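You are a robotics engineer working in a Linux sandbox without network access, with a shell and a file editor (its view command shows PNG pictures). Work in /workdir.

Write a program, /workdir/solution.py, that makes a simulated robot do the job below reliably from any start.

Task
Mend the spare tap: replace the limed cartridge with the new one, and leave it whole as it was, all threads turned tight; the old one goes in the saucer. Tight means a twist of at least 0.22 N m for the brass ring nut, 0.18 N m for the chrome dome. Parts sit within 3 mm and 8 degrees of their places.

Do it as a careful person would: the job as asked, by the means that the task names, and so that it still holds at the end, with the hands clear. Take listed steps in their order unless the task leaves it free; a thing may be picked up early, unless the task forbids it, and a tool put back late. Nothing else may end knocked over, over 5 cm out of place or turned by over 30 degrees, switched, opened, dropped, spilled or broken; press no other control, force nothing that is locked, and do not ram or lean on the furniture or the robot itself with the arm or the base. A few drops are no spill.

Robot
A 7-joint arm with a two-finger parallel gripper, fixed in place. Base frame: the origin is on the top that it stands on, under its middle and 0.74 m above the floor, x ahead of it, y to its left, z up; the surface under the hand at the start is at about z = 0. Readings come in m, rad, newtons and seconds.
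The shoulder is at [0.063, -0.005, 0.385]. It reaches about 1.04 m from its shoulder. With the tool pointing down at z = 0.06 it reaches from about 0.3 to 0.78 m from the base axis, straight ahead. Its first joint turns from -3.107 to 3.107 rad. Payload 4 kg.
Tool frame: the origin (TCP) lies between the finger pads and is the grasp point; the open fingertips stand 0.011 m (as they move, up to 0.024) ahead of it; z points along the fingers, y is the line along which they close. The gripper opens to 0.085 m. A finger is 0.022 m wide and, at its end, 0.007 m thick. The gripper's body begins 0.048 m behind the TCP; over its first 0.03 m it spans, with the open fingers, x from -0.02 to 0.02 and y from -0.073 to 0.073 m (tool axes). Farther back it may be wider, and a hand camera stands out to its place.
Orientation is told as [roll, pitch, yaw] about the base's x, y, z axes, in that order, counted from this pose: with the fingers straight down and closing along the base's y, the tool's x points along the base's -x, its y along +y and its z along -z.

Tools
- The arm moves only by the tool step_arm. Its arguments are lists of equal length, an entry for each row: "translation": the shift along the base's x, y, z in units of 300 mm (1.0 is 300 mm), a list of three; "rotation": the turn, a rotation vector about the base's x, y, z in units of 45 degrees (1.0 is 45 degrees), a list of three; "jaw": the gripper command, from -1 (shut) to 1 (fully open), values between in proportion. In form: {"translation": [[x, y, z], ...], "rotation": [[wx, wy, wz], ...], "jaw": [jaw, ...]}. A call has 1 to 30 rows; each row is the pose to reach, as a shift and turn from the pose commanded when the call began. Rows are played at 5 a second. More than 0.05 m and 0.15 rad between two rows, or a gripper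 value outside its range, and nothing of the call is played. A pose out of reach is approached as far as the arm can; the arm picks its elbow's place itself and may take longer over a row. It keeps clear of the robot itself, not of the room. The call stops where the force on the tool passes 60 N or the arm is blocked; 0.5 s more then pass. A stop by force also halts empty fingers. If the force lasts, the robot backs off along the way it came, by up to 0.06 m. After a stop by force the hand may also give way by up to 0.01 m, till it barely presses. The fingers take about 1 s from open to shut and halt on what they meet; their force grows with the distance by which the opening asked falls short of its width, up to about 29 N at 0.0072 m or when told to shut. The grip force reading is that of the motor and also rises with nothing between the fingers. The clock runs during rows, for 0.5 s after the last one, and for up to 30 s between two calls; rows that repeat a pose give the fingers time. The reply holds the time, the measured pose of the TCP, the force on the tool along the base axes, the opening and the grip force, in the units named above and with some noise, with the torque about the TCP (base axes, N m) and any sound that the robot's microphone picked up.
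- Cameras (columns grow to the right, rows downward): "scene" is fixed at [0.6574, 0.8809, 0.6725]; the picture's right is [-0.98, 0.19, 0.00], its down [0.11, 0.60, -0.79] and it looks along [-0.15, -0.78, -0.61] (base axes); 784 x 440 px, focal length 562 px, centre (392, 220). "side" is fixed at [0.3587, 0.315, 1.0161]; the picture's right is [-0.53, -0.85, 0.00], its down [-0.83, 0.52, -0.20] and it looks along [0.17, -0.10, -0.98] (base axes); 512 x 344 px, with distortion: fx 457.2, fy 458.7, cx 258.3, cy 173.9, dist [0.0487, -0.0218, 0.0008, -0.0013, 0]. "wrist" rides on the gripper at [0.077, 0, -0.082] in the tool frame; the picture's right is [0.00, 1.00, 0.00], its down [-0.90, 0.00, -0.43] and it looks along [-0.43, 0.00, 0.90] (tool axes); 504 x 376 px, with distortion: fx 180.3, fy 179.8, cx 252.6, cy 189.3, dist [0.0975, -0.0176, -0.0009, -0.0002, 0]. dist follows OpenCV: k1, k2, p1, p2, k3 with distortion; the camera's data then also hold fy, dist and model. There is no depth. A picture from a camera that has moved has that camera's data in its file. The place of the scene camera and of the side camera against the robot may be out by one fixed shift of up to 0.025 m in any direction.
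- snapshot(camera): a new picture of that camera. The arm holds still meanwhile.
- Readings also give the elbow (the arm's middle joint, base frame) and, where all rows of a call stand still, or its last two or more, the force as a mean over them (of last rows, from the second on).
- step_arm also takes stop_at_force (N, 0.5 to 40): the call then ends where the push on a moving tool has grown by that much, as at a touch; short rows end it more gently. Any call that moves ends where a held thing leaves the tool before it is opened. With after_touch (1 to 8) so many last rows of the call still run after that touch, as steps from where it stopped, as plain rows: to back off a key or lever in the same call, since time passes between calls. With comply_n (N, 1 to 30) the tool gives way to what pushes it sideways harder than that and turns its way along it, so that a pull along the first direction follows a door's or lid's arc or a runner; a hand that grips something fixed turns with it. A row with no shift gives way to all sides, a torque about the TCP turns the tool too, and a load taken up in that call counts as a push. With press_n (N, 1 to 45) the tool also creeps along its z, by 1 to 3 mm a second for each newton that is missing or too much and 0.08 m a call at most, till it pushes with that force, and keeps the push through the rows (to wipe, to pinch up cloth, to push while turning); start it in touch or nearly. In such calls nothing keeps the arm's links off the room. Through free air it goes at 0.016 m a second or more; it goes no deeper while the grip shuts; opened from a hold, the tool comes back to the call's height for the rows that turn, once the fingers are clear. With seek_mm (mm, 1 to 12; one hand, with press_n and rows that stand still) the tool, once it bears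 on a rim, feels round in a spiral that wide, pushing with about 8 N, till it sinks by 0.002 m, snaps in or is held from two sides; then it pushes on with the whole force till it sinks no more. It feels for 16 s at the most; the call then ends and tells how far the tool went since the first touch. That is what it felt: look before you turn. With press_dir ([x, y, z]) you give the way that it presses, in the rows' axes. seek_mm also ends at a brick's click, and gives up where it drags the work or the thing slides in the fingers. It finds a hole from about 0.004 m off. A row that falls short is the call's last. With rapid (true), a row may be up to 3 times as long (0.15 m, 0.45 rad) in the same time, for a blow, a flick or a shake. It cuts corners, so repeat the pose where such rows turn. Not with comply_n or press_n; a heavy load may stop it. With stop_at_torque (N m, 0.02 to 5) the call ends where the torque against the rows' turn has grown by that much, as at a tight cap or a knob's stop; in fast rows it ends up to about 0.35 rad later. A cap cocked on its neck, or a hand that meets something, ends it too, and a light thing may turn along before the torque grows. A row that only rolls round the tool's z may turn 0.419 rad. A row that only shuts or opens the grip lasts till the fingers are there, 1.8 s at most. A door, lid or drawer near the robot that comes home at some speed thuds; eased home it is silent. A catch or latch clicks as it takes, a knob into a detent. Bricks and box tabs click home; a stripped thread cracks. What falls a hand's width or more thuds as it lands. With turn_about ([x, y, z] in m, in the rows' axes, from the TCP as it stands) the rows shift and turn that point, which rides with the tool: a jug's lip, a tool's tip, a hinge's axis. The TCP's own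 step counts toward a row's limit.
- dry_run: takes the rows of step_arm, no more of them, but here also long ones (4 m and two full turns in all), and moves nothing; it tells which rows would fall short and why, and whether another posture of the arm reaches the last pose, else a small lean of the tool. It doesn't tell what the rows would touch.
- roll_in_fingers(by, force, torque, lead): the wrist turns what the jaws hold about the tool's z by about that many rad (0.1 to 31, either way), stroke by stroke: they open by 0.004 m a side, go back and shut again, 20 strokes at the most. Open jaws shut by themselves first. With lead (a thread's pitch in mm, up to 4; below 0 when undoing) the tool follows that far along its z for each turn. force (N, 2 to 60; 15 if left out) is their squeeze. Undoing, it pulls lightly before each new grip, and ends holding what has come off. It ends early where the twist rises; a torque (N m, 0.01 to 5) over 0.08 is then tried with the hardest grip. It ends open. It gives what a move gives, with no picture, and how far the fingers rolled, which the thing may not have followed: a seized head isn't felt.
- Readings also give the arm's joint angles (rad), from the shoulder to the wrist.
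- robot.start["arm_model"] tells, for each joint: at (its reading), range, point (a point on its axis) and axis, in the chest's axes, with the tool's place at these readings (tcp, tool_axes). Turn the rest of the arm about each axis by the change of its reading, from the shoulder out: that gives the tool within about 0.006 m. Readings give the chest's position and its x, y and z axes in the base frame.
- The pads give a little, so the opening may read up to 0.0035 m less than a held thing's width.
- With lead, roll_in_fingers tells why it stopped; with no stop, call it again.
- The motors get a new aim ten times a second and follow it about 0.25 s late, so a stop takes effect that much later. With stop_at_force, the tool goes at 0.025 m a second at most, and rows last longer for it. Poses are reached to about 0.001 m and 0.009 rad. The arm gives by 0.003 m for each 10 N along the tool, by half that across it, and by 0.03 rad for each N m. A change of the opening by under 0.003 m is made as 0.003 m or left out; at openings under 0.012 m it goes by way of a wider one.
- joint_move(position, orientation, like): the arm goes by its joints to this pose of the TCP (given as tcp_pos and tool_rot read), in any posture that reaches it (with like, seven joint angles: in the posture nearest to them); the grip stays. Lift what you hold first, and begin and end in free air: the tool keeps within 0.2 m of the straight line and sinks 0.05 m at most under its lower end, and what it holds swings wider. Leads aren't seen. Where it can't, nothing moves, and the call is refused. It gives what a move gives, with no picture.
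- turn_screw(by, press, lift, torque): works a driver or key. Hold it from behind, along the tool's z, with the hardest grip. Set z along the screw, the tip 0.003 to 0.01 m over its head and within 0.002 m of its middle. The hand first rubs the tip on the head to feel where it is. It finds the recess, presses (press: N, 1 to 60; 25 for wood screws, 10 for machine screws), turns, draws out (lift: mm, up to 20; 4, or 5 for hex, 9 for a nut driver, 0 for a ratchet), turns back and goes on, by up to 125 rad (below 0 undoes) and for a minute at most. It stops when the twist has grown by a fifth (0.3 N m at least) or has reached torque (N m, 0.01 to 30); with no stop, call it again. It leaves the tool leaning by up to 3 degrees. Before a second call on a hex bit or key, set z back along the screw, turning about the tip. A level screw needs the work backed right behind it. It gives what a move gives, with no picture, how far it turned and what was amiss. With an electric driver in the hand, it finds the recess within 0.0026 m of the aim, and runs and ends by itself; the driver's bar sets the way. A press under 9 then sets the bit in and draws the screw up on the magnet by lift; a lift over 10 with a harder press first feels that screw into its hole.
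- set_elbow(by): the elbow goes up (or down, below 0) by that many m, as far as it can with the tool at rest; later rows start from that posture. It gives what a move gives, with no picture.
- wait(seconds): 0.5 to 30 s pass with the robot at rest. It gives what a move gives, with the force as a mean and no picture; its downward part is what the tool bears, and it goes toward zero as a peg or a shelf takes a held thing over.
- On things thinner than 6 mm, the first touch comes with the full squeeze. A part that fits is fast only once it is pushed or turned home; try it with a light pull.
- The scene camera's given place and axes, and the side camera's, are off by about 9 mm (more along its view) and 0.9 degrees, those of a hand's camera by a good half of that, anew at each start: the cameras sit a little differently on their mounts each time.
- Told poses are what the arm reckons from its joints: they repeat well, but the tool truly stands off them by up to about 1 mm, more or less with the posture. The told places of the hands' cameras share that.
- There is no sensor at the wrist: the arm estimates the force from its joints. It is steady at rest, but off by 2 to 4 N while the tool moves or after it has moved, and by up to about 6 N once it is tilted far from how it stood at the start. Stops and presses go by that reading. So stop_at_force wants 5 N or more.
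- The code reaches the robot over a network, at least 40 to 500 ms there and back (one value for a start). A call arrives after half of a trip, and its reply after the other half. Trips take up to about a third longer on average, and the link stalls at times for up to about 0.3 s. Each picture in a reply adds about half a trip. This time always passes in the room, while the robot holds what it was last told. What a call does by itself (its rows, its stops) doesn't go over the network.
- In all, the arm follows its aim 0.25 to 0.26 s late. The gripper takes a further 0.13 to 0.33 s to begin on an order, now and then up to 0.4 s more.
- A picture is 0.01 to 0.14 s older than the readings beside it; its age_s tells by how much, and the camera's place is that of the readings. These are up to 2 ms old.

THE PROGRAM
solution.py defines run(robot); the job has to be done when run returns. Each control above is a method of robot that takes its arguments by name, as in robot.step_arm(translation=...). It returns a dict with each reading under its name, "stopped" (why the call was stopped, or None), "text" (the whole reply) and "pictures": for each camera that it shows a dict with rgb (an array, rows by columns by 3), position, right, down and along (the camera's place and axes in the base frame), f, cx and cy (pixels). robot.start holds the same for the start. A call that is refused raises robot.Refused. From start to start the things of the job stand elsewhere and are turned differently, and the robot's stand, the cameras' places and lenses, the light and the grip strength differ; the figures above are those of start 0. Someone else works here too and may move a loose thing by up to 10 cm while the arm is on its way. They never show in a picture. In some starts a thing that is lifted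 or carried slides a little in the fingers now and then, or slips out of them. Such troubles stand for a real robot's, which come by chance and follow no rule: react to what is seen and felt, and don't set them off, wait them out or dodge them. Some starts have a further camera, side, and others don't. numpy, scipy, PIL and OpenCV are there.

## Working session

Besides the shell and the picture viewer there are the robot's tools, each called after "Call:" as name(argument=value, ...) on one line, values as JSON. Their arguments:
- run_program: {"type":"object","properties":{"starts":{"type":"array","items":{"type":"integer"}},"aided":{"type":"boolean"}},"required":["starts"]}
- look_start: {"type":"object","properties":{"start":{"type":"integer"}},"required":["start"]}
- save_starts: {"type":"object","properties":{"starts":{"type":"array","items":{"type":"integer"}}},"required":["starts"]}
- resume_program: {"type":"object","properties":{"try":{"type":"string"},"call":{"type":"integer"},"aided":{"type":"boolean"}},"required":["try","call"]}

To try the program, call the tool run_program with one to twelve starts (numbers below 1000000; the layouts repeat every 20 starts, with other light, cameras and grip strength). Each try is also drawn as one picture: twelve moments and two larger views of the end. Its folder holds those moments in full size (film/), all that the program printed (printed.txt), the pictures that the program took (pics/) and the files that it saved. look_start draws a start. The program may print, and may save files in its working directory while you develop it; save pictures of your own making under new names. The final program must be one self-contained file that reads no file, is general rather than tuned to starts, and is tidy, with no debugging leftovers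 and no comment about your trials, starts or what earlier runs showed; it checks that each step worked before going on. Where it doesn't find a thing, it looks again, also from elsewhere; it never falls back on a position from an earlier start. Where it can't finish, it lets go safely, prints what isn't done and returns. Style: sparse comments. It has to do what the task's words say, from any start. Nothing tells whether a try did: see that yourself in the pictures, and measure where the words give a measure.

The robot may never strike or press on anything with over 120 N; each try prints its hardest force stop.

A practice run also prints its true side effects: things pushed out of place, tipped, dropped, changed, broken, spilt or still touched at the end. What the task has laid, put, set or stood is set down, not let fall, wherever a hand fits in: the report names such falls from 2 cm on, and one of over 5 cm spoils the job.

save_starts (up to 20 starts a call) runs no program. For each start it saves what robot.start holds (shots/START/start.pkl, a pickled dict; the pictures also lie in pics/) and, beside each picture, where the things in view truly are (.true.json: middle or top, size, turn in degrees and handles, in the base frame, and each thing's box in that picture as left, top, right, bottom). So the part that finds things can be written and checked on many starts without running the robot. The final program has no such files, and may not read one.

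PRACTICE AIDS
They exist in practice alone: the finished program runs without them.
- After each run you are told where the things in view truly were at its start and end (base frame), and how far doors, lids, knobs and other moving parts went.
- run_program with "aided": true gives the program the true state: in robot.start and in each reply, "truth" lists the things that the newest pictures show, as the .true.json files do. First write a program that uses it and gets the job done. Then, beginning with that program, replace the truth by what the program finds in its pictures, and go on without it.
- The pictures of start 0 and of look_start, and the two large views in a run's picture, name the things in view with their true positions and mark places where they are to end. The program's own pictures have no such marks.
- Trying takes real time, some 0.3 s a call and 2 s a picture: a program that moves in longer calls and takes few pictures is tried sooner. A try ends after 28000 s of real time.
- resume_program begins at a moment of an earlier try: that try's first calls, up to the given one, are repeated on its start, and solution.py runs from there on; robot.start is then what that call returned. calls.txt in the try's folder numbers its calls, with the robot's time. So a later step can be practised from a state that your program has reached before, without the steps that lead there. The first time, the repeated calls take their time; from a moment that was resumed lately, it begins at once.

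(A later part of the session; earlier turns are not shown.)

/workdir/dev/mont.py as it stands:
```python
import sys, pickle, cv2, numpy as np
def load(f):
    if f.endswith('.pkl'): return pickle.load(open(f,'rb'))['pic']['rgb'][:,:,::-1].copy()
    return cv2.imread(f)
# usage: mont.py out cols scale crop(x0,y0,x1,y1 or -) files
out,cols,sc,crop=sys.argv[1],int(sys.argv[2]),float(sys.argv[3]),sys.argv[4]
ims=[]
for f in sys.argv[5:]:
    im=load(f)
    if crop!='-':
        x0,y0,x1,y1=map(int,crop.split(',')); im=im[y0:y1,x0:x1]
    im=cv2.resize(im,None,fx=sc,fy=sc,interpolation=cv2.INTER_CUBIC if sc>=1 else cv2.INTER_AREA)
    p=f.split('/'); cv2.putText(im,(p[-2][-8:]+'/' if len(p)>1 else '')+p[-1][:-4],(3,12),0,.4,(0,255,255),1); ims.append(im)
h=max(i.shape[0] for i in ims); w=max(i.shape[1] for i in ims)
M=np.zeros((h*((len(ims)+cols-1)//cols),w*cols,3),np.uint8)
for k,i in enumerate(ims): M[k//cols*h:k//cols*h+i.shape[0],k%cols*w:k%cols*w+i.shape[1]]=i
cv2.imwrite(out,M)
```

Call:
run_program(starts=[1,5,11,19,16,18,12,13], aided=true)

```text
start 1: the program ran to its end; ended at 37 s after 23 calls; force stops 0; side effects: none; picture: runs/007_start1/film.png
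truly, at the start (base frame, m): spare tap body middle [0.468, -0.118, 0.067], turned 149.0 degrees; new cartridge middle [0.21, -0.195, 0.033], turned 170.0 degrees; chrome dome middle [0.428, -0.094, 0.137], turned 149.0 degrees; chrome lever middle [0.459, -0.113, 0.173], turned 149.0 degrees; scrap top [0.738, -0.199, 0.005], turned 170.0 degrees; spare tap leaflet middle [0.262, -0.4, 0.133], turned -175.0 degrees; saucer middle [0.738, -0.199, 0.011], turned 170.0 degrees
truly, at the end (base frame, m): spare tap body middle [0.468, -0.118, 0.067], turned 149.0 degrees; new cartridge middle [0.21, -0.195, 0.033], turned 170.0 degrees; chrome dome middle [0.428, -0.094, 0.137], turned 149.0 degrees; chrome lever middle [0.459, -0.113, 0.173], turned 149.0 degrees; scrap top [0.738, -0.199, 0.005], turned 170.0 degrees; spare tap leaflet middle [0.262, -0.4, 0.133], turned -175.0 degrees
jm t 9.1 [ 0.4925 -0.2299  0.4996] rot [0.0, 0.441, 2.651] F [-0.9  0.8 -0.3] T [-0.17, -0.02, 0.17] gap 0.0851 q7 -0.024  
[-0.649  0.112 -0.18   1.536  0.031  1.056 -0.024]

start 5: the program ran to its end; ended at 32 s after 23 calls; force stops 0; side effects: none; picture: runs/007_start5/film.png
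truly, at the start (base frame, m): spare tap body middle [0.05, 0.497, 0.067], turned -113.0 degrees; new cartridge middle [0.131, 0.251, 0.033], turned -73.0 degrees; chrome dome middle [0.032, 0.454, 0.137], turned -113.0 degrees; chrome lever middle [0.046, 0.488, 0.173], turned -113.0 degrees; scrap top [0.139, 0.793, 0.005], turned -55.0 degrees; spare tap leaflet middle [0.334, 0.27, 0.133], turned -93.0 degrees
truly, at the end (base frame, m): spare tap body middle [0.05, 0.497, 0.067], turned -113.0 degrees; new cartridge middle [0.131, 0.251, 0.033], turned -73.0 degrees; chrome dome middle [0.032, 0.454, 0.137], turned -113.0 degrees; chrome lever middle [0.046, 0.488, 0.173], turned -113.0 degrees; scrap top [0.139, 0.793, 0.005], turned -55.0 degrees; spare tap leaflet middle [0.334, 0.27, 0.133], turned -93.0 degrees
jm t 7.8 [0.2962 0.3577 0.4998] rot [0.003, 0.442, -2.157] F [ 0.  -2.6 -0.1] T [0.32, -0.01, 0.12] gap 0.0853 q7 0.003  
[ 0.84  -0.037 -0.141  1.688 -0.003  1.049  0.003]

start 11: the program ran to its end; ended at 39 s after 23 calls; force stops 0; side effects: none; picture: runs/007_start11/film.png
truly, at the start (base frame, m): spare tap body middle [0.519, 0.234, 0.067], turned -123.0 degrees; new cartridge middle [0.357, 0.097, 0.033], turned -123.0 degrees; chrome dome middle [0.493, 0.194, 0.137], turned -123.0 degrees; chrome lever middle [0.513, 0.225, 0.173], turned -123.0 degrees; scrap top [0.721, 0.37, 0.005], turned -153.0 degrees; spare tap leaflet middle [0.597, -0.045, 0.133], turned -129.0 degrees
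truly, at the end (base frame, m): spare tap body middle [0.519, 0.234, 0.067], turned -123.0 degrees; new cartridge middle [0.357, 0.097, 0.033], turned -123.0 degrees; chrome dome middle [0.493, 0.194, 0.137], turned -123.0 degrees; chrome lever middle [0.513, 0.225, 0.173], turned -123.0 degrees; scrap top [0.721, 0.37, 0.005], turned -153.0 degrees; spare tap leaflet middle [0.597, -0.045, 0.133], turned -129.0 degrees
jm t 8.7 [ 0.46   -0.0018  0.5002] rot [-0.004, 0.44, 3.134] F [0.7 2.8 0.2] T [-0.4, -0.27, -0.06] gap 0.0851 q7 0.028  
[-0.138 -0.106 -0.11   1.749 -0.026  1.058  0.028]

start 19: the program ran to its end; ended at 35 s after 23 calls; force stops 0; side effects: none; picture: runs/007_start19/film.png
truly, at the start (base frame, m): spare tap body middle [0.388, 0.257, 0.067], turned 21.0 degrees; new cartridge middle [0.645, 0.297, 0.033], turned 7.0 degrees; chrome dome middle [0.431, 0.274, 0.137], turned 21.0 degrees; chrome lever middle [0.397, 0.261, 0.173], turned 21.0 degrees; scrap top [0.105, 0.341, 0.005], turned 27.0 degrees
truly, at the end (base frame, m): spare tap body middle [0.388, 0.257, 0.067], turned 21.0 degrees; new cartridge middle [0.645, 0.297, 0.033], turned 7.0 degrees; chrome dome middle [0.431, 0.274, 0.137], turned 21.0 degrees; chrome lever middle [0.397, 0.261, 0.173], turned 21.0 degrees; scrap top [0.105, 0.341, 0.005], turned 27.0 degrees; spare tap leaflet middle [0.47, 0.53, 0.133], turned 0.0 degrees
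jm t 9.4 [0.5121 0.0193 0.4996] rot [0.007, 0.44, -3.091] F [-1.9  2.8 -0.4] T [-0.39, -0.22, -0.25] gap 0.0852 q7 -0.003  
[-0.297  0.028 -0.347  1.628  0.017  1.047 -0.003]

start 16: the program ran to its end; ended at 34 s after 23 calls; force stops 0; side effects: none; picture: runs/007_start16/film.png
truly, at the start (base frame, m): spare tap body middle [0.552, 0.129, 0.067], turned -91.0 degrees; new cartridge middle [0.409, -0.007, 0.033], turned -119.0 degrees; chrome dome middle [0.552, 0.082, 0.137], turned -91.0 degrees; chrome lever middle [0.552, 0.119, 0.173], turned -91.0 degrees; scrap top [0.743, 0.342, 0.005], turned -134.0 degrees; spare tap leaflet middle [0.672, -0.111, 0.133], turned -134.0 degrees
truly, at the end (base frame, m): spare tap body middle [0.552, 0.129, 0.067], turned -91.0 degrees; new cartridge middle [0.409, -0.007, 0.033], turned -119.0 degrees; chrome dome middle [0.552, 0.082, 0.137], turned -91.0 degrees; chrome lever middle [0.552, 0.119, 0.173], turned -91.0 degrees; scrap top [0.743, 0.342, 0.005], turned -134.0 degrees; spare tap leaflet middle [0.672, -0.111, 0.133], turned -134.0 degrees
jm t 8.6 [ 0.4542 -0.299   0.5001] rot [-0.007, 0.442, 2.49] F [-0.2 -1.3 -2.3] T [0.1, -0.2, -0.04] gap 0.0851 q7 -0.021  
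[-0.84   0.126 -0.209  1.52   0.028  1.056 -0.021]

start 18: the program ran to its end; ended at 36 s after 23 calls; force stops 0; side effects: none; picture: runs/007_start18/film.png
truly, at the start (base frame, m): spare tap body middle [0.479, 0.161, 0.067], turned -143.0 degrees; new cartridge middle [0.376, -0.02, 0.033], turned -127.0 degrees; chrome dome middle [0.441, 0.134, 0.137], turned -143.0 degrees; chrome lever middle [0.471, 0.155, 0.173], turned -143.0 degrees; scrap top [0.722, 0.337, 0.005], turned -161.0 degrees
truly, at the end (base frame, m): spare tap body middle [0.479, 0.161, 0.067], turned -143.0 degrees; new cartridge middle [0.376, -0.02, 0.033], turned -127.0 degrees; chrome dome middle [0.441, 0.134, 0.137], turned -143.0 degrees; chrome lever middle [0.471, 0.155, 0.173], turned -143.0 degrees; scrap top [0.722, 0.337, 0.005], turned -161.0 degrees; spare tap leaflet middle [0.587, -0.139, 0.133], turned -140.0 degrees
jm t 9.0 [0.4159 0.1959 0.5006] rot [0.003, 0.44, -2.639] F [ 0.2  0.9 -1.9] T [0.13, -0.18, 0.02] gap 0.0852 q7 0.016  
[ 0.377 -0.091 -0.112  1.735 -0.014  1.058  0.016]

start 12: the program ran to its end; ended at 38 s after 23 calls; force stops 0; side effects: none; picture: runs/007_start12/film.png
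truly, at the start (base frame, m): spare tap body middle [0.622, 0.269, 0.067], turned 158.0 degrees; new cartridge middle [0.455, 0.068, 0.033], turned -134.0 degrees; chrome dome middle [0.579, 0.287, 0.137], turned 158.0 degrees; chrome lever middle [0.612, 0.273, 0.173], turned 158.0 degrees; scrap top [0.776, 0.401, 0.005], turned -140.0 degrees; spare tap leaflet middle [0.752, -0.035, 0.133], turned -133.0 degrees
truly, at the end (base frame, m): spare tap body middle [0.622, 0.269, 0.067], turned 158.0 degrees; new cartridge middle [0.455, 0.068, 0.033], turned -134.0 degrees; chrome dome middle [0.579, 0.287, 0.137], turned 158.0 degrees; chrome lever middle [0.612, 0.273, 0.173], turned 158.0 degrees; scrap top [0.776, 0.401, 0.005], turned -140.0 degrees; spare tap leaflet middle [0.752, -0.035, 0.133], turned -133.0 degrees
jm t 9.5 [0.5051 0.158  0.4994] rot [-0.002, 0.442, -2.798] F [ 1.3 -0.1  0.5] T [0.05, 0.33, -0.37] gap 0.0853 q7 -0.021  
[ 0.037  0.077 -0.325  1.58   0.031  1.047 -0.021]

start 13: the program ran to its end; ended at 32 s after 23 calls; force stops 0; side effects: none; picture: runs/007_start13/film.png
truly, at the start (base frame, m): spare tap body middle [0.583, 0.227, 0.067], turned -126.0 degrees; new cartridge middle [0.41, 0.093, 0.033], turned -128.0 degrees; chrome dome middle [0.556, 0.189, 0.137], turned -126.0 degrees; chrome lever middle [0.577, 0.219, 0.173], turned -126.0 degrees; scrap top [0.776, 0.39, 0.005], turned -129.0 degrees; spare tap leaflet middle [0.736, 0.06, 0.133], turned -132.0 degrees; saucer middle [0.776, 0.39, 0.011], turned -129.0 degrees
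truly, at the end (base frame, m): spare tap body middle [0.583, 0.227, 0.067], turned -126.0 degrees; new cartridge middle [0.41, 0.093, 0.033], turned -128.0 degrees; chrome dome middle [0.556, 0.189, 0.137], turned -126.0 degrees; chrome lever middle [0.577, 0.219, 0.173], turned -126.0 degrees; scrap top [0.776, 0.39, 0.005], turned -129.0 degrees; spare tap leaflet middle [0.736, 0.06, 0.133], turned -132.0 degrees
jm t 9.1 [0.5417 0.2533 0.4995] rot [0.003, 0.438, -2.656] F [ 3.  -1.3 -0.9] T [0.18, 0.29, 0.03] gap 0.0853 q7 0.028  
[ 0.56   0.236  0.103  1.381 -0.033  1.089  0.028]
```

```bash
cd /workdir/runs; python3 ../dev/mont.py /tmp/a.png 4 0.95 - 007_start{1,5,11,19,16,18,12,13}/00_v0.pkl 007_start{1,5,11,19,16,18,12,13}/02_v1.pkl; python3 ../dev/mont.py /tmp/b.png 8 1.5 175,90,335,290 007_start{1,5,11,19,16,18,12,13}/04_k1.pkl 007_start{1,5,11,19,16,18,12,13}/05_k2.pkl 007_start{1,5,11,19,16,18,12,13}/07_k4.pkl
```

```text
(no output)
```

View /tmp/a.png

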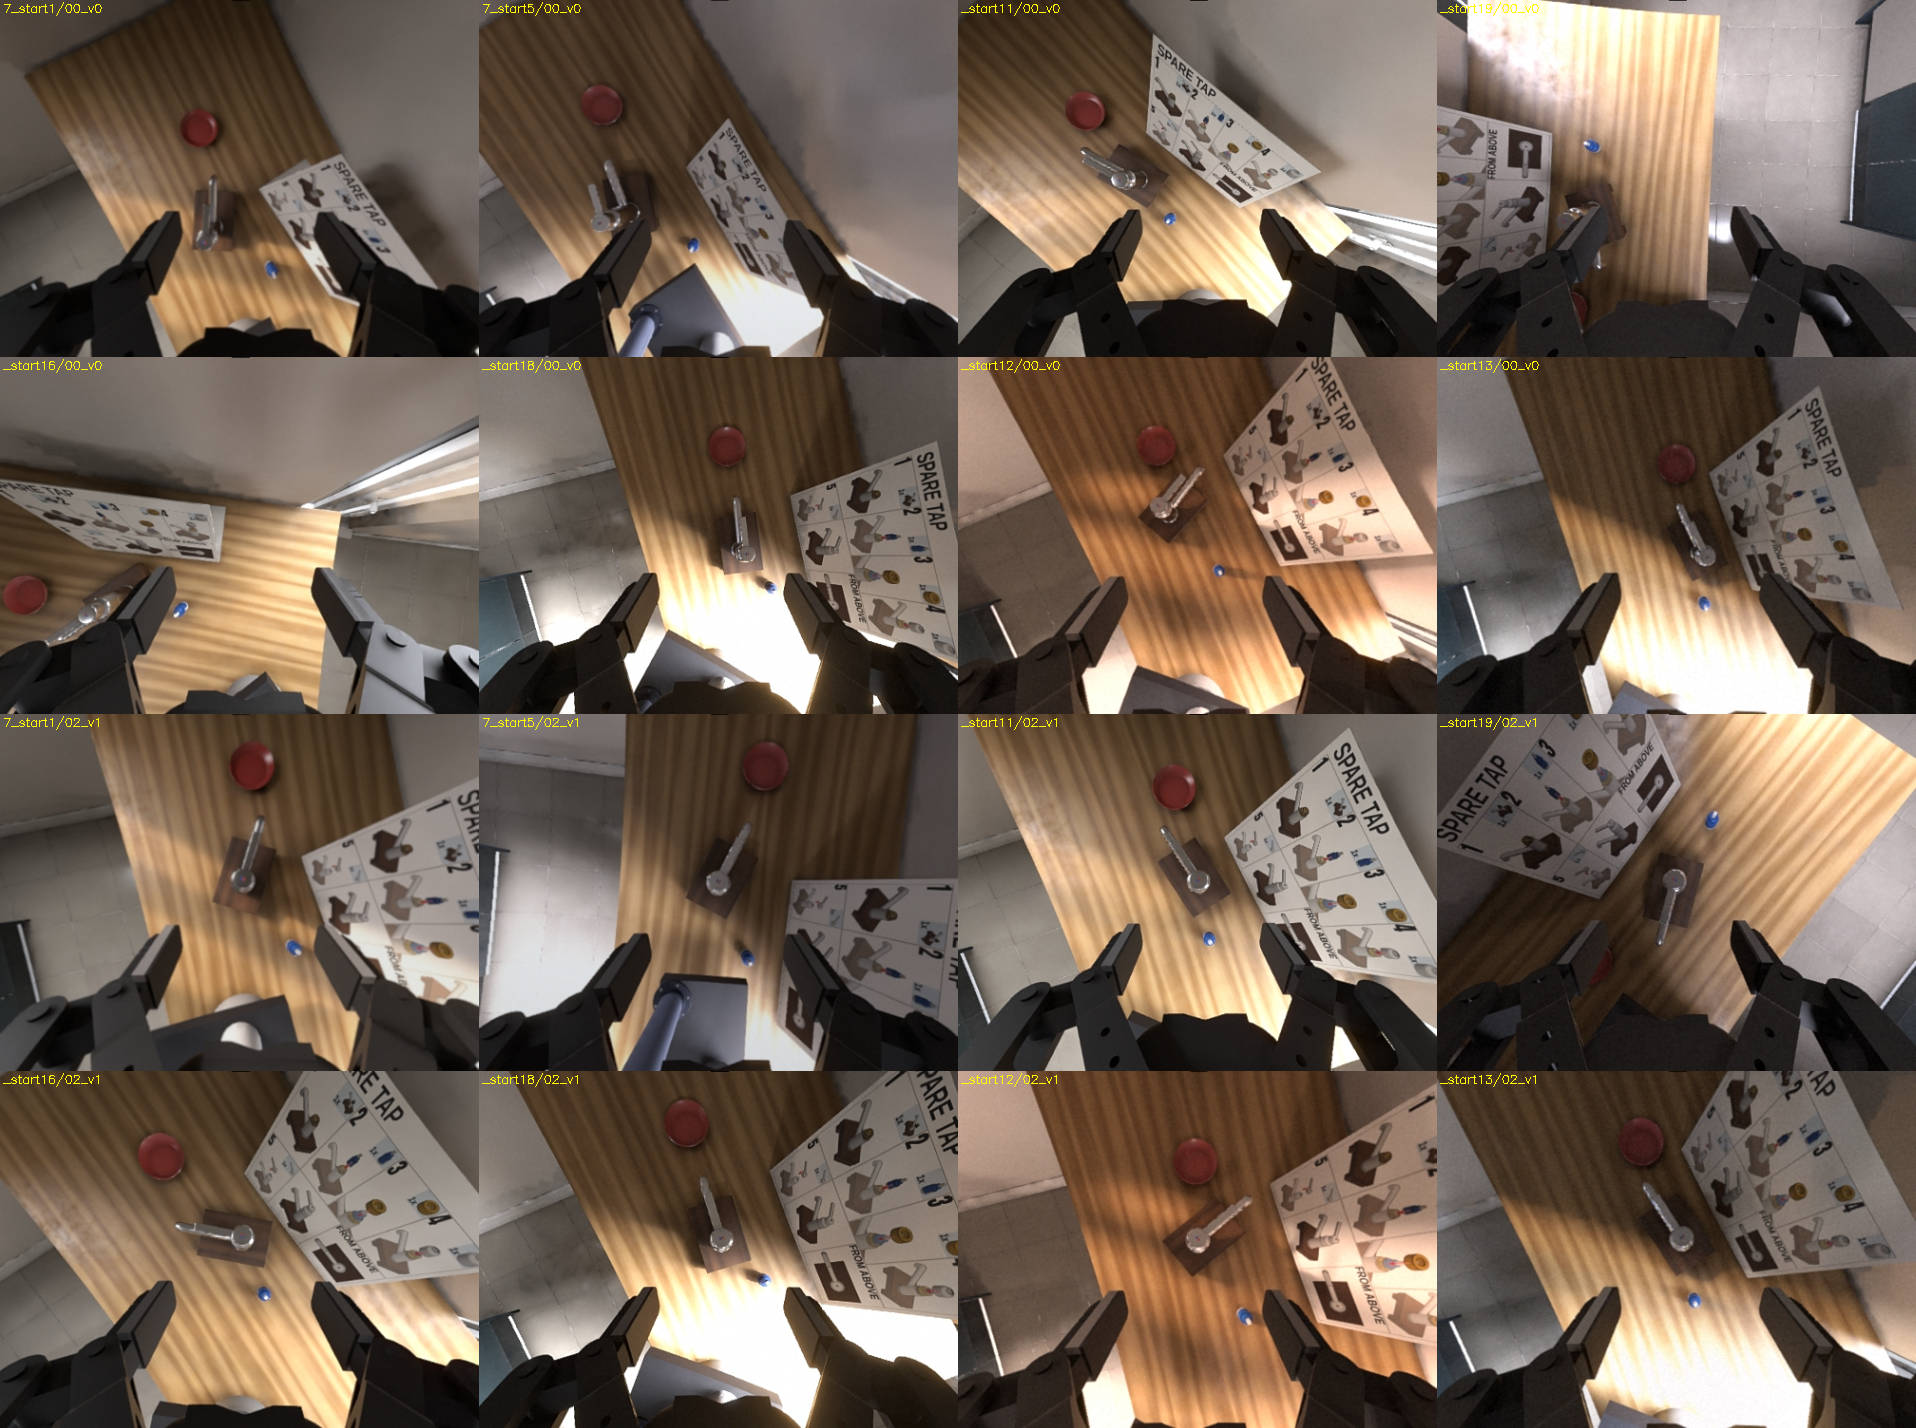

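View /tmp/b.png

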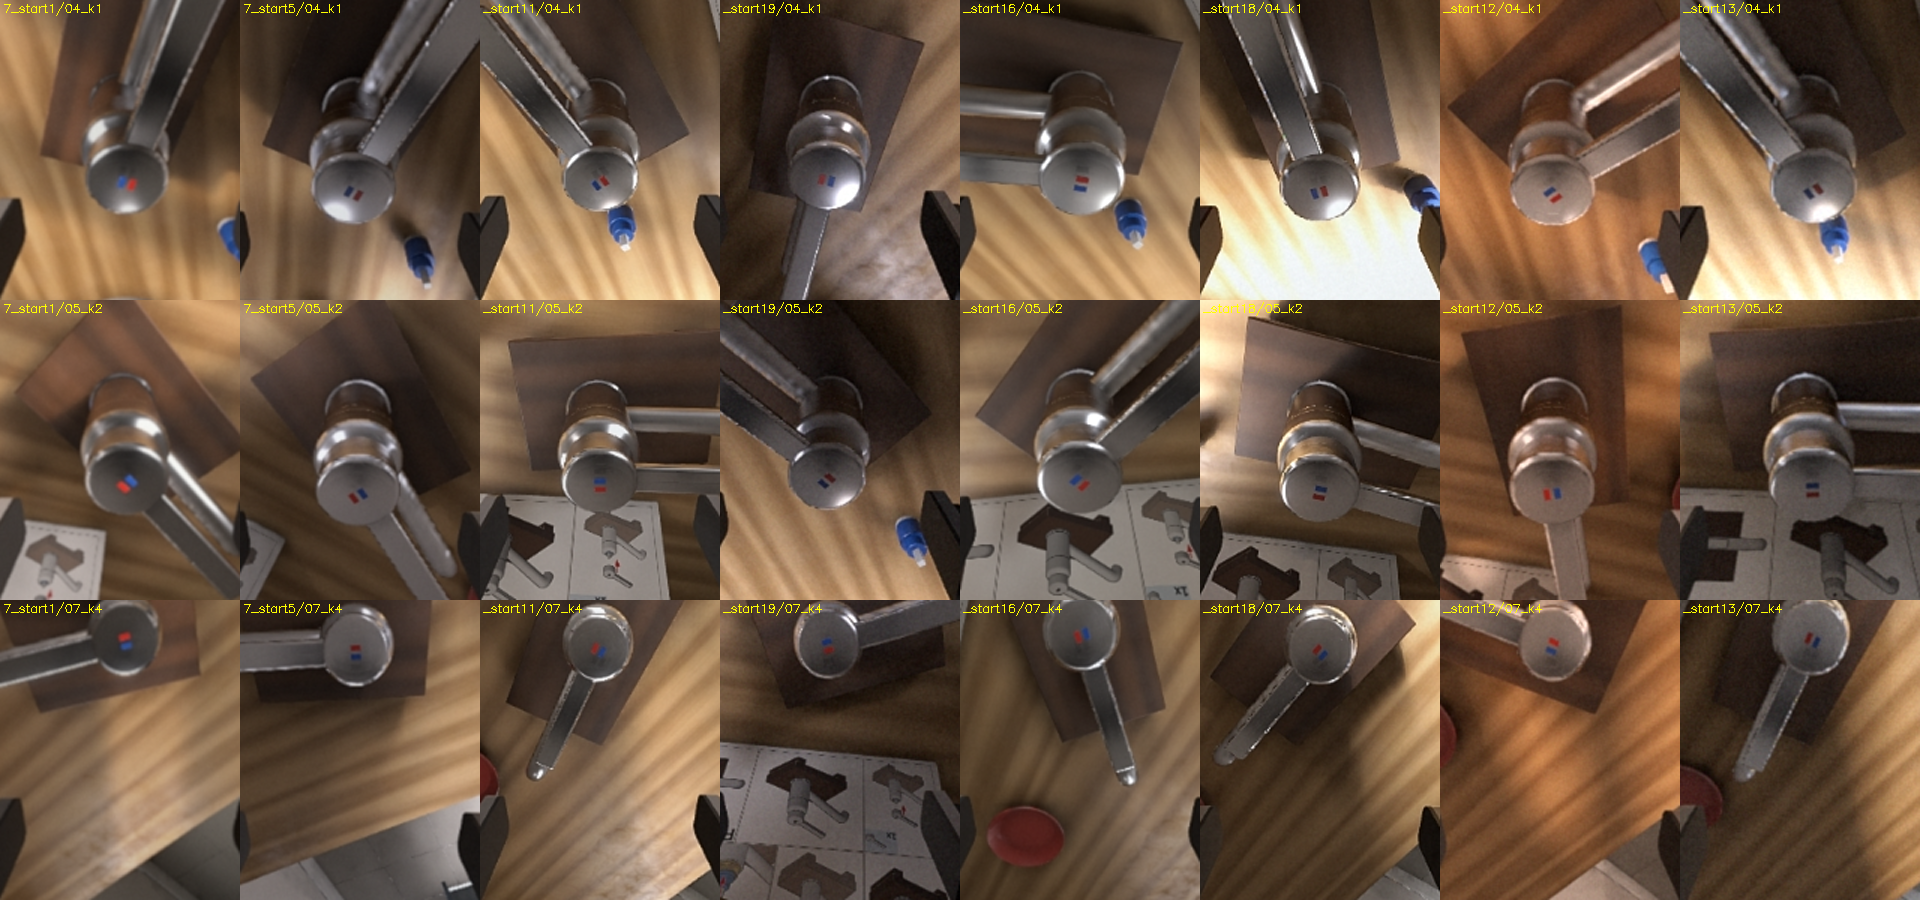

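```bash
cd /workdir; cat > dev/geo.py <<'EOF'
import numpy as np, pickle, cv2, glob
from scipy.spatial.transform import Rotation as Rot
from scipy.optimize import least_squares
np.set_printoptions(precision=4, suppress=True, linewidth=200)
PI = np.pi
Z = lambda z: np.array([0, 0, z])
U = lambda a: np.array([np.cos(a), np.sin(a), 0])
def wrap(a): return (a + PI) % (2 * PI) - PI
def Rz(a): return Rot.from_rotvec([0, 0, a]).as_matrix()
class View:
    def __init__(s, pic, fix=None):
        s.rgb = pic['rgb']; s.pos0 = np.array(pic['position'], float)
        s.ax0 = Rot.from_matrix(np.array([pic['right'], pic['down'], pic['along']], float).T).as_matrix()
        s.f = np.array([pic['f'], pic.get('fy', pic['f'])]); s.c = np.array([pic['cx'], pic['cy']]) - .5
        s.k = np.array(pic['dist'] if pic.get('dist') is not None else np.zeros(5), float)
        s.adjust(np.zeros(6) if fix is None else fix)
    def adjust(s, fix):
        s.pos = s.pos0 + s.ax0 @ fix[:3]; s.ax = s.ax0 @ Rot.from_rotvec(fix[3:6]).as_matrix()
    def warp(s, x, y):
        k1, k2, p1, p2, k3 = s.k; r = x * x + y * y; g = 1 + r * (k1 + r * (k2 + r * k3))
        return x * g + 2 * p1 * x * y + p2 * (r + 2 * x * x), y * g + p1 * (r + 2 * y * y) + 2 * p2 * x * y
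    def px(s, P):
        q = (np.asarray(P) - s.pos) @ s.ax
        x, y = s.warp(q[..., 0] / q[..., 2], q[..., 1] / q[..., 2])
        return np.stack([x, y], -1) * s.f + s.c
    def ray(s, uv):
        t = (np.asarray(uv, float) - s.c) / s.f; x, y = t[..., 0].copy(), t[..., 1].copy()
        for _ in range(12):
            a, b = s.warp(x, y); x, y = x + .8 * (t[..., 0] - a), y + .8 * (t[..., 1] - b)
        return np.stack([x, y, np.ones_like(x)], -1) @ s.ax.T
    def at(s, uv, z):
        d = s.ray(uv); return s.pos + d * ((z - s.pos[2]) / d[..., 2])[..., None]
    def plan(s, c, half, res, img=None):
        g = np.arange(-half, half + res / 2, res); X, Y = np.meshgrid(g, g)
        uv = s.px(np.stack([X + c[0], Y + c[1], np.full_like(X, c[2])], -1)).astype(np.float32)
        return cv2.remap(s.rgb.astype(np.float32) if img is None else img, uv[..., 0], uv[..., 1], cv2.INTER_CUBIC), X + c[0], Y + c[1]
def load(f):
    d = pickle.load(open(f, 'rb')); v = View(d['pic']); v.d = d; return v
def mark(v, c, half=.02):
    res = .0003
    im, X, Y = v.plan(c, half, res)
    L = np.log(np.clip(im, 0, 255) + 15); rb = L[..., 0] - L[..., 2]
    g = cv2.GaussianBlur(rb, (0, 0), .0012 / res)
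    best = None
    for a in np.arange(0, 2 * PI, PI / 12):
        d = U(a)[:2] * .003 / res
        sh = lambda e, w=g: cv2.warpAffine(w, np.array([[1, 0, -e[0]], [0, 1, -e[1]]]), w.shape[::-1], borderMode=cv2.BORDER_REPLICATE)
        ring = np.array([sh(U(b)[:2] * .011 / res) for b in np.arange(0, 2 * PI, PI / 4)]) if best is None else ring
        sc = np.minimum(sh(d) - ring.max(0), ring.min(0) - sh(-d))
        i = np.unravel_index(sc.argmax(), sc.shape)
        if best is None or sc[i] > best[0]: best = sc[i], a, X[i], Y[i]
    sc, a, x, y = best
    r = np.hypot(X - x, Y - y); bg = np.median(rb[(r > .009) & (r < .012)])
    out = []
    for sg in (1, -1):
        w = sg * (rb - bg) * (r < .009); w = np.clip(w - .4 * w.max(), 0, None)
        out.append([(w * X).sum() / w.sum(), (w * Y).sum() / w.sum(), c[2]])
    out = np.array(out)
    return sc, out
def calib(views, c):
    uv = []
    for v in views:
        v.adjust(np.zeros(6)); sc, m = mark(v, c); uv.append(v.px(m.mean(0)))
    def res(x):
        r = []
        for v, u in zip(views, uv):
            v.adjust(x[:6]); r.extend((v.px(x[6:9]) - u) / .3)
        return np.r_[r, x[:3] / .005, x[3:6] / .009, (x[8] - c[2]) / .0005]
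    s = least_squares(res, np.r_[np.zeros(6), c], x_scale=.001)
    r = res(s.x)[:2 * len(views)] * .3
    return s.x, r, np.sqrt(np.diag(np.linalg.inv(s.jac.T @ s.jac)))
EOF
cat > /tmp/t.py <<'EOF'
import sys; sys.path.insert(0,'/workdir/dev')
from geo import *
for n in [1,5,11,19,16,18,12,13]:
    V=[load(f) for f in sorted(glob.glob('/workdir/runs/007_start%d/*_k*.pkl'%n))]
    c=np.array(V[-1].d['truth']['chrome dome']['centre']); c[2]=.189
    x,r,sd=calib(V,c)
    print(n,(x[:3]*1e3).round(1),np.degrees(x[3:6]).round(2),((x[6:]-c)*1e3).round(2),'res',r.round(1))
    print('    sc',np.round([mark(v,c)[0] for v in V],2), 'sep', np.round([np.linalg.norm(np.diff(mark(v,c)[1],axis=0))*1e3 for v in V],1))
print(sd)
for v in V: print(v.d['R'].T@(v.pos0-v.d['p']), v.d['R'].T@v.ax0[:,2], v.d['p'])
V=[load('/workdir/runs/002_start0/a%d.pkl'%i) for i in range(5)]+[load('/workdir/runs/006_start0/h4.pkl')]
x,r,sd=calib(V,np.array([.498,.193,.189])); print(repr(x),r)
EOF
python3 /tmp/t.py
```

```text
1 [-5.1  5.  -1. ] [-0.13 -0.15 -0.12] [ 0.57 -1.24 -0.03] res [ 0.   0.  -0.   0.2  0.3 -0.2 -0.2  0.   0.1 -0.1 -0.3 -0.1]
    sc [0.71 0.68 0.83 0.77 0.71 0.2 ] sep [5.9 5.2 5.4 5.4 5.4 5.3]
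5 [ 1.  -0.6 -1.3] [-0.14 -0.07 -0.31] [-1.51  0.19 -0.01] res [ 0.   0.1 -0.1 -0.1  0.1  0.1 -0.1 -0.  -0.  -0.1  0.  -0.1]
    sc [0.42 0.27 0.51 0.53 0.55 0.36] sep [5.1 5.1 5.1 5.  5.  5.2]
11 [ -2.2   4.6 -13.3] [0.15 0.07 0.43] [-0.33  0.87 -0.14] res [-0.  -0.  -0.1 -0.1 -0.1  0.1  0.2  0.  -0.  -0.1  0.1  0.1]
    sc [0.6  0.54 0.61 0.66 0.64 0.32] sep [5.3 5.  5.2 5.  5.1 5. ]
19 [ 5.   6.8 -9.7] [0.15 0.14 0.13] [-1.31  1.02 -0.12] res [-0.  -0.1  0.   0.1 -0.   0.   0.1 -0.  -0.   0.   0.  -0. ]
    sc [0.52 0.34 0.35 0.5  0.68 0.63] sep [5.3 5.1 5.1 5.1 5.1 5.2]
16 [-2.   6.1  2.8] [-0.15 -0.23 -0.27] [-1.6   1.71 -0.  ] res [-0.  -0.  -0.  -0.2 -0.1  0.2 -0.  -0.  -0.   0.1  0.2  0. ]
    sc [0.57 0.48 0.61 0.66 0.68 0.6 ] sep [5.1 5.1 5.  5.1 5.  5.1]
18 [-1.   0.6 -7. ] [-0.09 -0.31 -0.03] [ 0.58  1.42 -0.07] res [-0.2  0.1  0.2  0.1  0.1 -0.  -0.1 -0.1  0.2 -0.  -0.3 -0. ]
    sc [0.53 0.31 0.48 0.58 0.61 0.61] sep [5.1 5.  5.1 5.  5.  5. ]
12 [2.1 1.  1.6] [ 0.06 -0.15  0.1 ] [-1.3  -0.34  0.01] res [-0.1 -0.1  0.1  0.1 -0.1  0.1  0.2 -0.2 -0.1  0.2  0.  -0.2]
    sc [0.49 0.46 0.66 0.61 0.6  0.49] sep [5.2 5.  5.1 5.1 5.1 5.1]
13 [-7.4  3.4  3.8] [-0.12 -0.28  0.07] [-0.99  0.21  0.02] res [-0.1 -0.  -0.   0.1  0.1 -0.1 -0.   0.1  0.1 -0.1 -0.1 -0. ]
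    sc [0.38 0.23 0.37 0.43 0.48 0.41] sep [5.1 5.  5.1 5.1 5.1 5.1]
[0.0009 0.001  0.001  0.0069 0.0062 0.0038 0.0001 0.0001 0.0005]
[ 0.0763 -0.001  -0.0821] [-0.4298 -0.001   0.9029] [0.5287 0.1779 0.3   ]
[ 0.0763 -0.001  -0.0819] [-0.4301 -0.0011  0.9028] [0.5564 0.1883 0.2148]
[ 0.0779 -0.0001 -0.0818] [-0.4296  0.0004  0.903 ] [0.5562 0.1887 0.2149]
[ 0.078   0.0001 -0.0819] [-0.4298  0.0006  0.9029] [0.6028 0.1505 0.2807]
[ 0.0763  0.0009 -0.082 ] [-0.431  -0.0014  0.9024] [0.5663 0.2475 0.2809]
[ 0.0765  0.0011 -0.0818] [-0.431   0.0001  0.9023] [0.5563 0.1881 0.2153]
array([ 0.0039,  0.0015, -0.0088,  0.004 ,  0.0006, -0.0008,  0.4981,  0.1943,  0.1889]) [-0.2733  0.0422  0.1547  0.2535  0.1698  0.5773 -0.5743 -0.3115 -0.3513 -0.3915  0.8811 -0.204 ]
```

```bash
cd /workdir; cat > /tmp/t.py <<'EOF'
import sys; sys.path.insert(0,'/workdir/dev')
from geo import *
M=np.array([[0,1,0],[-0.9029,0,-0.4299],[-0.4299,0,0.9029]]).T; M=Rot.from_matrix(M).as_matrix()
t=np.array([.077,0,-.082])
for f in sorted(glob.glob('/workdir/runs/006_start0/*.pkl'))[::3]+sorted(glob.glob('/workdir/runs/002_start0/[a]*.pkl')):
    v=load(f); R=v.ax0@M.T
    print(f[-6:],v.d['p'],((v.pos0-R@t-v.d['p'])*1e3).round(2),Rot.from_matrix(R@v.d['R'].T).as_rotvec().round(4))
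for n in [1,5,11,19,16,18,12,13]:
    V=[load(f) for f in sorted(glob.glob('/workdir/runs/007_start%d/*_k*.pkl'%n))]
    c=np.array(V[-1].d['truth']['chrome dome']['centre']); c[2]=.189
    x,r,sd=calib(V,c); r0=r.std()
    off=[]
    for v in V:
        R=v.ax0@M.T; off.append((v.pos0-R@t-v.d['p'])*1e3); v.pos0=v.d['p']+R@t
    x,r,sd=calib(V,c)
    print(n,(x[:3]*1e3).round(1),np.degrees(x[3:6]).round(2),((x[6:]-c)*1e3).round(2),'res',r0.round(3),r.std().round(3),'off',np.mean(off,0).round(2),np.std(off,0).round(2))
EOF
python3 /tmp/t.py
```

```text
c2.pkl [0.4974 0.1927 0.1743] [-0.57  0.66  0.16] [-0.0005 -0.0002  0.0006]
d2.pkl [0.4815 0.1352 0.1554] [-0.91  0.6  -0.2 ] [0.0001 0.0003 0.0023]
e2.pkl [0.4981 0.193  0.2202] [-0.72  0.25 -0.05] [ 0.0002 -0.0005 -0.0003]
e5.pkl [0.4973 0.1925 0.1748] [-0.55  0.24  0.15] [ 0.0002 -0.0009  0.0008]
f2.pkl [0.4982 0.1941 0.1491] [-0.88  0.15 -0.05] [-0.0001 -0.0008  0.0008]
g1.pkl [0.4978 0.1936 0.1898] [-0.64  0.24  0.07] [-0.     -0.0011  0.0009]
h0.pkl [0.3699 0.3601 0.0244] [-0.58  0.45 -0.22] [-0.0004  0.0001  0.0013]
h3.pkl [0.4977 0.1933 0.1808] [-0.69  0.64 -0.01] [ 0.     -0.001   0.0017]
a0.pkl [0.4979 0.1939 0.3199] [-0.77  0.14  0.18] [ 0.0023 -0.0009  0.0008]
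a1.pkl [0.4979 0.193  0.2402] [-0.8   0.61 -0.23] [ 0.0012 -0.0007  0.0019]
a2.pkl [0.4984 0.1927 0.2097] [-1.05  1.   -0.23] [ 0.0012 -0.0008  0.0014]
a3.pkl [0.4978 0.1934 0.2405] [-0.6   0.59 -0.02] [0.0011 0.     0.0027]
a4.pkl [0.4981 0.1926 0.2098] [-0.39  0.63  0.28] [ 0.0008 -0.0021  0.0009]
1 [-5.4  4.9 -1.6] [-0.22 -0.01 -0.07] [-0.07 -0.26 -0.04] res 0.162 0.125 off [ 0.61 -0.98  0.24] [0.14 0.19 0.12]
5 [ 0.7  0.1 -1. ] [ 0.01  0.01 -0.2 ] [-0.45  0.68 -0.01] res 0.072 0.122 off [-1.01 -0.48  0.05] [0.15 0.25 0.25]
11 [ -1.9   4.6 -13.8] [0.07 0.02 0.39] [ 0.57  0.05 -0.15] res 0.097 0.103 off [-0.86  0.83  0.05] [0.21 0.25 0.27]
19 [  4.3   6.3 -10.4] [-0.07  0.37  0.03] [-0.11  0.36 -0.12] res 0.048 0.144 off [-1.19  0.62  0.14] [0.15 0.28 0.15]
16 [-1.7  6.2  2.5] [-0.22 -0.27 -0.45] [-0.51  0.33 -0.  ] res 0.098 0.111 off [-1.08  1.38  0.41] [0.18 0.27 0.22]
18 [-1.3 -0.1 -7.2] [-0.36 -0.2  -0.15] [-0.13 -0.16 -0.07] res 0.131 0.219 off [0.65 1.53 0.12] [0.14 0.2  0.17]
12 [1.8 0.8 1.1] [-0.06  0.02  0.02] [-0.58  0.09  0.01] res 0.136 0.156 off [-0.75 -0.44  0.18] [0.18 0.29 0.2 ]
13 [-7.4  3.5  4.1] [-0.12 -0.3   0.04] [-0.09 -0.52  0.02] res 0.073 0.112 off [-0.86  0.73 -0.05] [0.2  0.12 0.1 ]
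```

```bash
cd /workdir; cat >> dev/geo.py <<'EOF'
MOUNT = Rot.from_matrix(np.array([[0,1,0],[-0.9029,0,-0.4299],[-0.4299,0,0.9029]]).T).as_matrix(); TCAM = np.array([.077,0,-.082])
def retell(V):
    off = np.mean([v.pos0 - v.ax0 @ MOUNT.T @ TCAM - v.d['p'] for v in V], 0)
    for v in V: v.pos0 = v.pos0 - off
def circ(c, r, z, n=72):
    a = np.linspace(0, 2 * PI, n + 1); return np.array([c[0], c[1], 0]) + np.stack([r * np.cos(a), r * np.sin(a), z + 0 * a], -1)
def show(v, curves, centre, half=60, sc=6, gain=1.0, col=(0,255,0)):
    u = v.px(centre).round().astype(int); x0, y0 = u - half
    im = cv2.copyMakeBorder(v.rgb, 200, 200, 200, 200, 0)[y0 + 200:y0 + 200 + 2 * half, x0 + 200:x0 + 200 + 2 * half]
    im = cv2.resize(np.clip(im * float(gain), 0, 255).astype(np.uint8), None, fx=sc, fy=sc, interpolation=cv2.INTER_CUBIC)[:, :, ::-1].copy()
    for cv in curves:
        for p in (v.px(cv) - [x0, y0] + .5) * sc - .5:
            cv2.circle(im, tuple(map(int, np.round(p))), 1, col, -1)
    return im
def tile(ims, cols, out='/tmp/a.png'):
    h = max(i.shape[0] for i in ims); w = max(i.shape[1] for i in ims)
    M = np.zeros((h * ((len(ims) + cols - 1) // cols), w * cols, 3), np.uint8)
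    for k, i in enumerate(ims): M[k // cols * h:k // cols * h + i.shape[0], k % cols * w:k % cols * w + i.shape[1]] = i
    cv2.imwrite(out, M)
def poly(P, n=8):
    P = np.array(P, float); return np.concatenate([np.linspace(P[i], P[(i + 1) % len(P)], n, endpoint=False) for i in range(len(P))])
EOF
cat > /tmp/t.py <<'EOF'
import sys; sys.path.insert(0,'/workdir/dev')
from geo import *
R='/workdir/runs/'
V=[load(R+'002_start0/a%d.pkl'%i) for i in range(5)]+[load(R+'006_start0/h4.pkl')]
O=[load(R+f+'.pkl') for f in ['002_start0/b1','002_start0/b2','006_start0/e0','006_start0/d1','005_start0/put0','005_start0/put2']]
retell(V+O)
x,r,sd=calib(V,np.array([.498,.193,.189])); print(repr(x),r)
for v in O: v.adjust(x[:6])
n=np.array([.401,.024,0]); c=np.array([.498,.193,0])
def cart(n,yaw):
    s=.0047
    return [circ(n,.0175,0),circ(n,.0175,.034),circ(n,.0125,.034),circ(n,.0125,.048),poly([[s,s,.066],[s,-s,.066],[-s,-s,.066],[-s,s,.066]])@Rz(yaw).T+n,poly([[.0205,.0025,.004],[.0205,-.0025,.004],[.0205,-.0025,.026],[.0205,.0025,.026]])@Rz(yaw).T+n]
y=np.radians(-150)
ims=[show(v,cart(n,y),n+Z(.033),50,gain=1.4) for v in O[:3]]
ims.append(show(O[3],[circ(c,.018,.134),circ(c,.021,.134),circ(c,.0265,.118)],c+Z(.125),50,gain=1.4))
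p=np.array([.33,.27,0]); ims.append(show(O[4],[circ(p,.0265,0),circ(p,.0265,.027),circ(p,.0145,.038)],p+Z(.02),50,gain=1.2))
p=np.array([.55,.421,0]); ims.append(show(O[5],[circ(p,.0235,0),circ(p,.0235,.0195),circ(p,.0135,.0195)],p+Z(.01),50,gain=1.8))
tile(ims,3)
EOF
python3 /tmp/t.py
```

```text
array([ 0.0039,  0.0015, -0.0088,  0.004 ,  0.0006, -0.0008,  0.4989,  0.1937,  0.1889]) [-0.2739  0.0424  0.1545  0.2521  0.1704  0.5779 -0.5721 -0.3104 -0.3527 -0.3918  0.8804 -0.2041]
```

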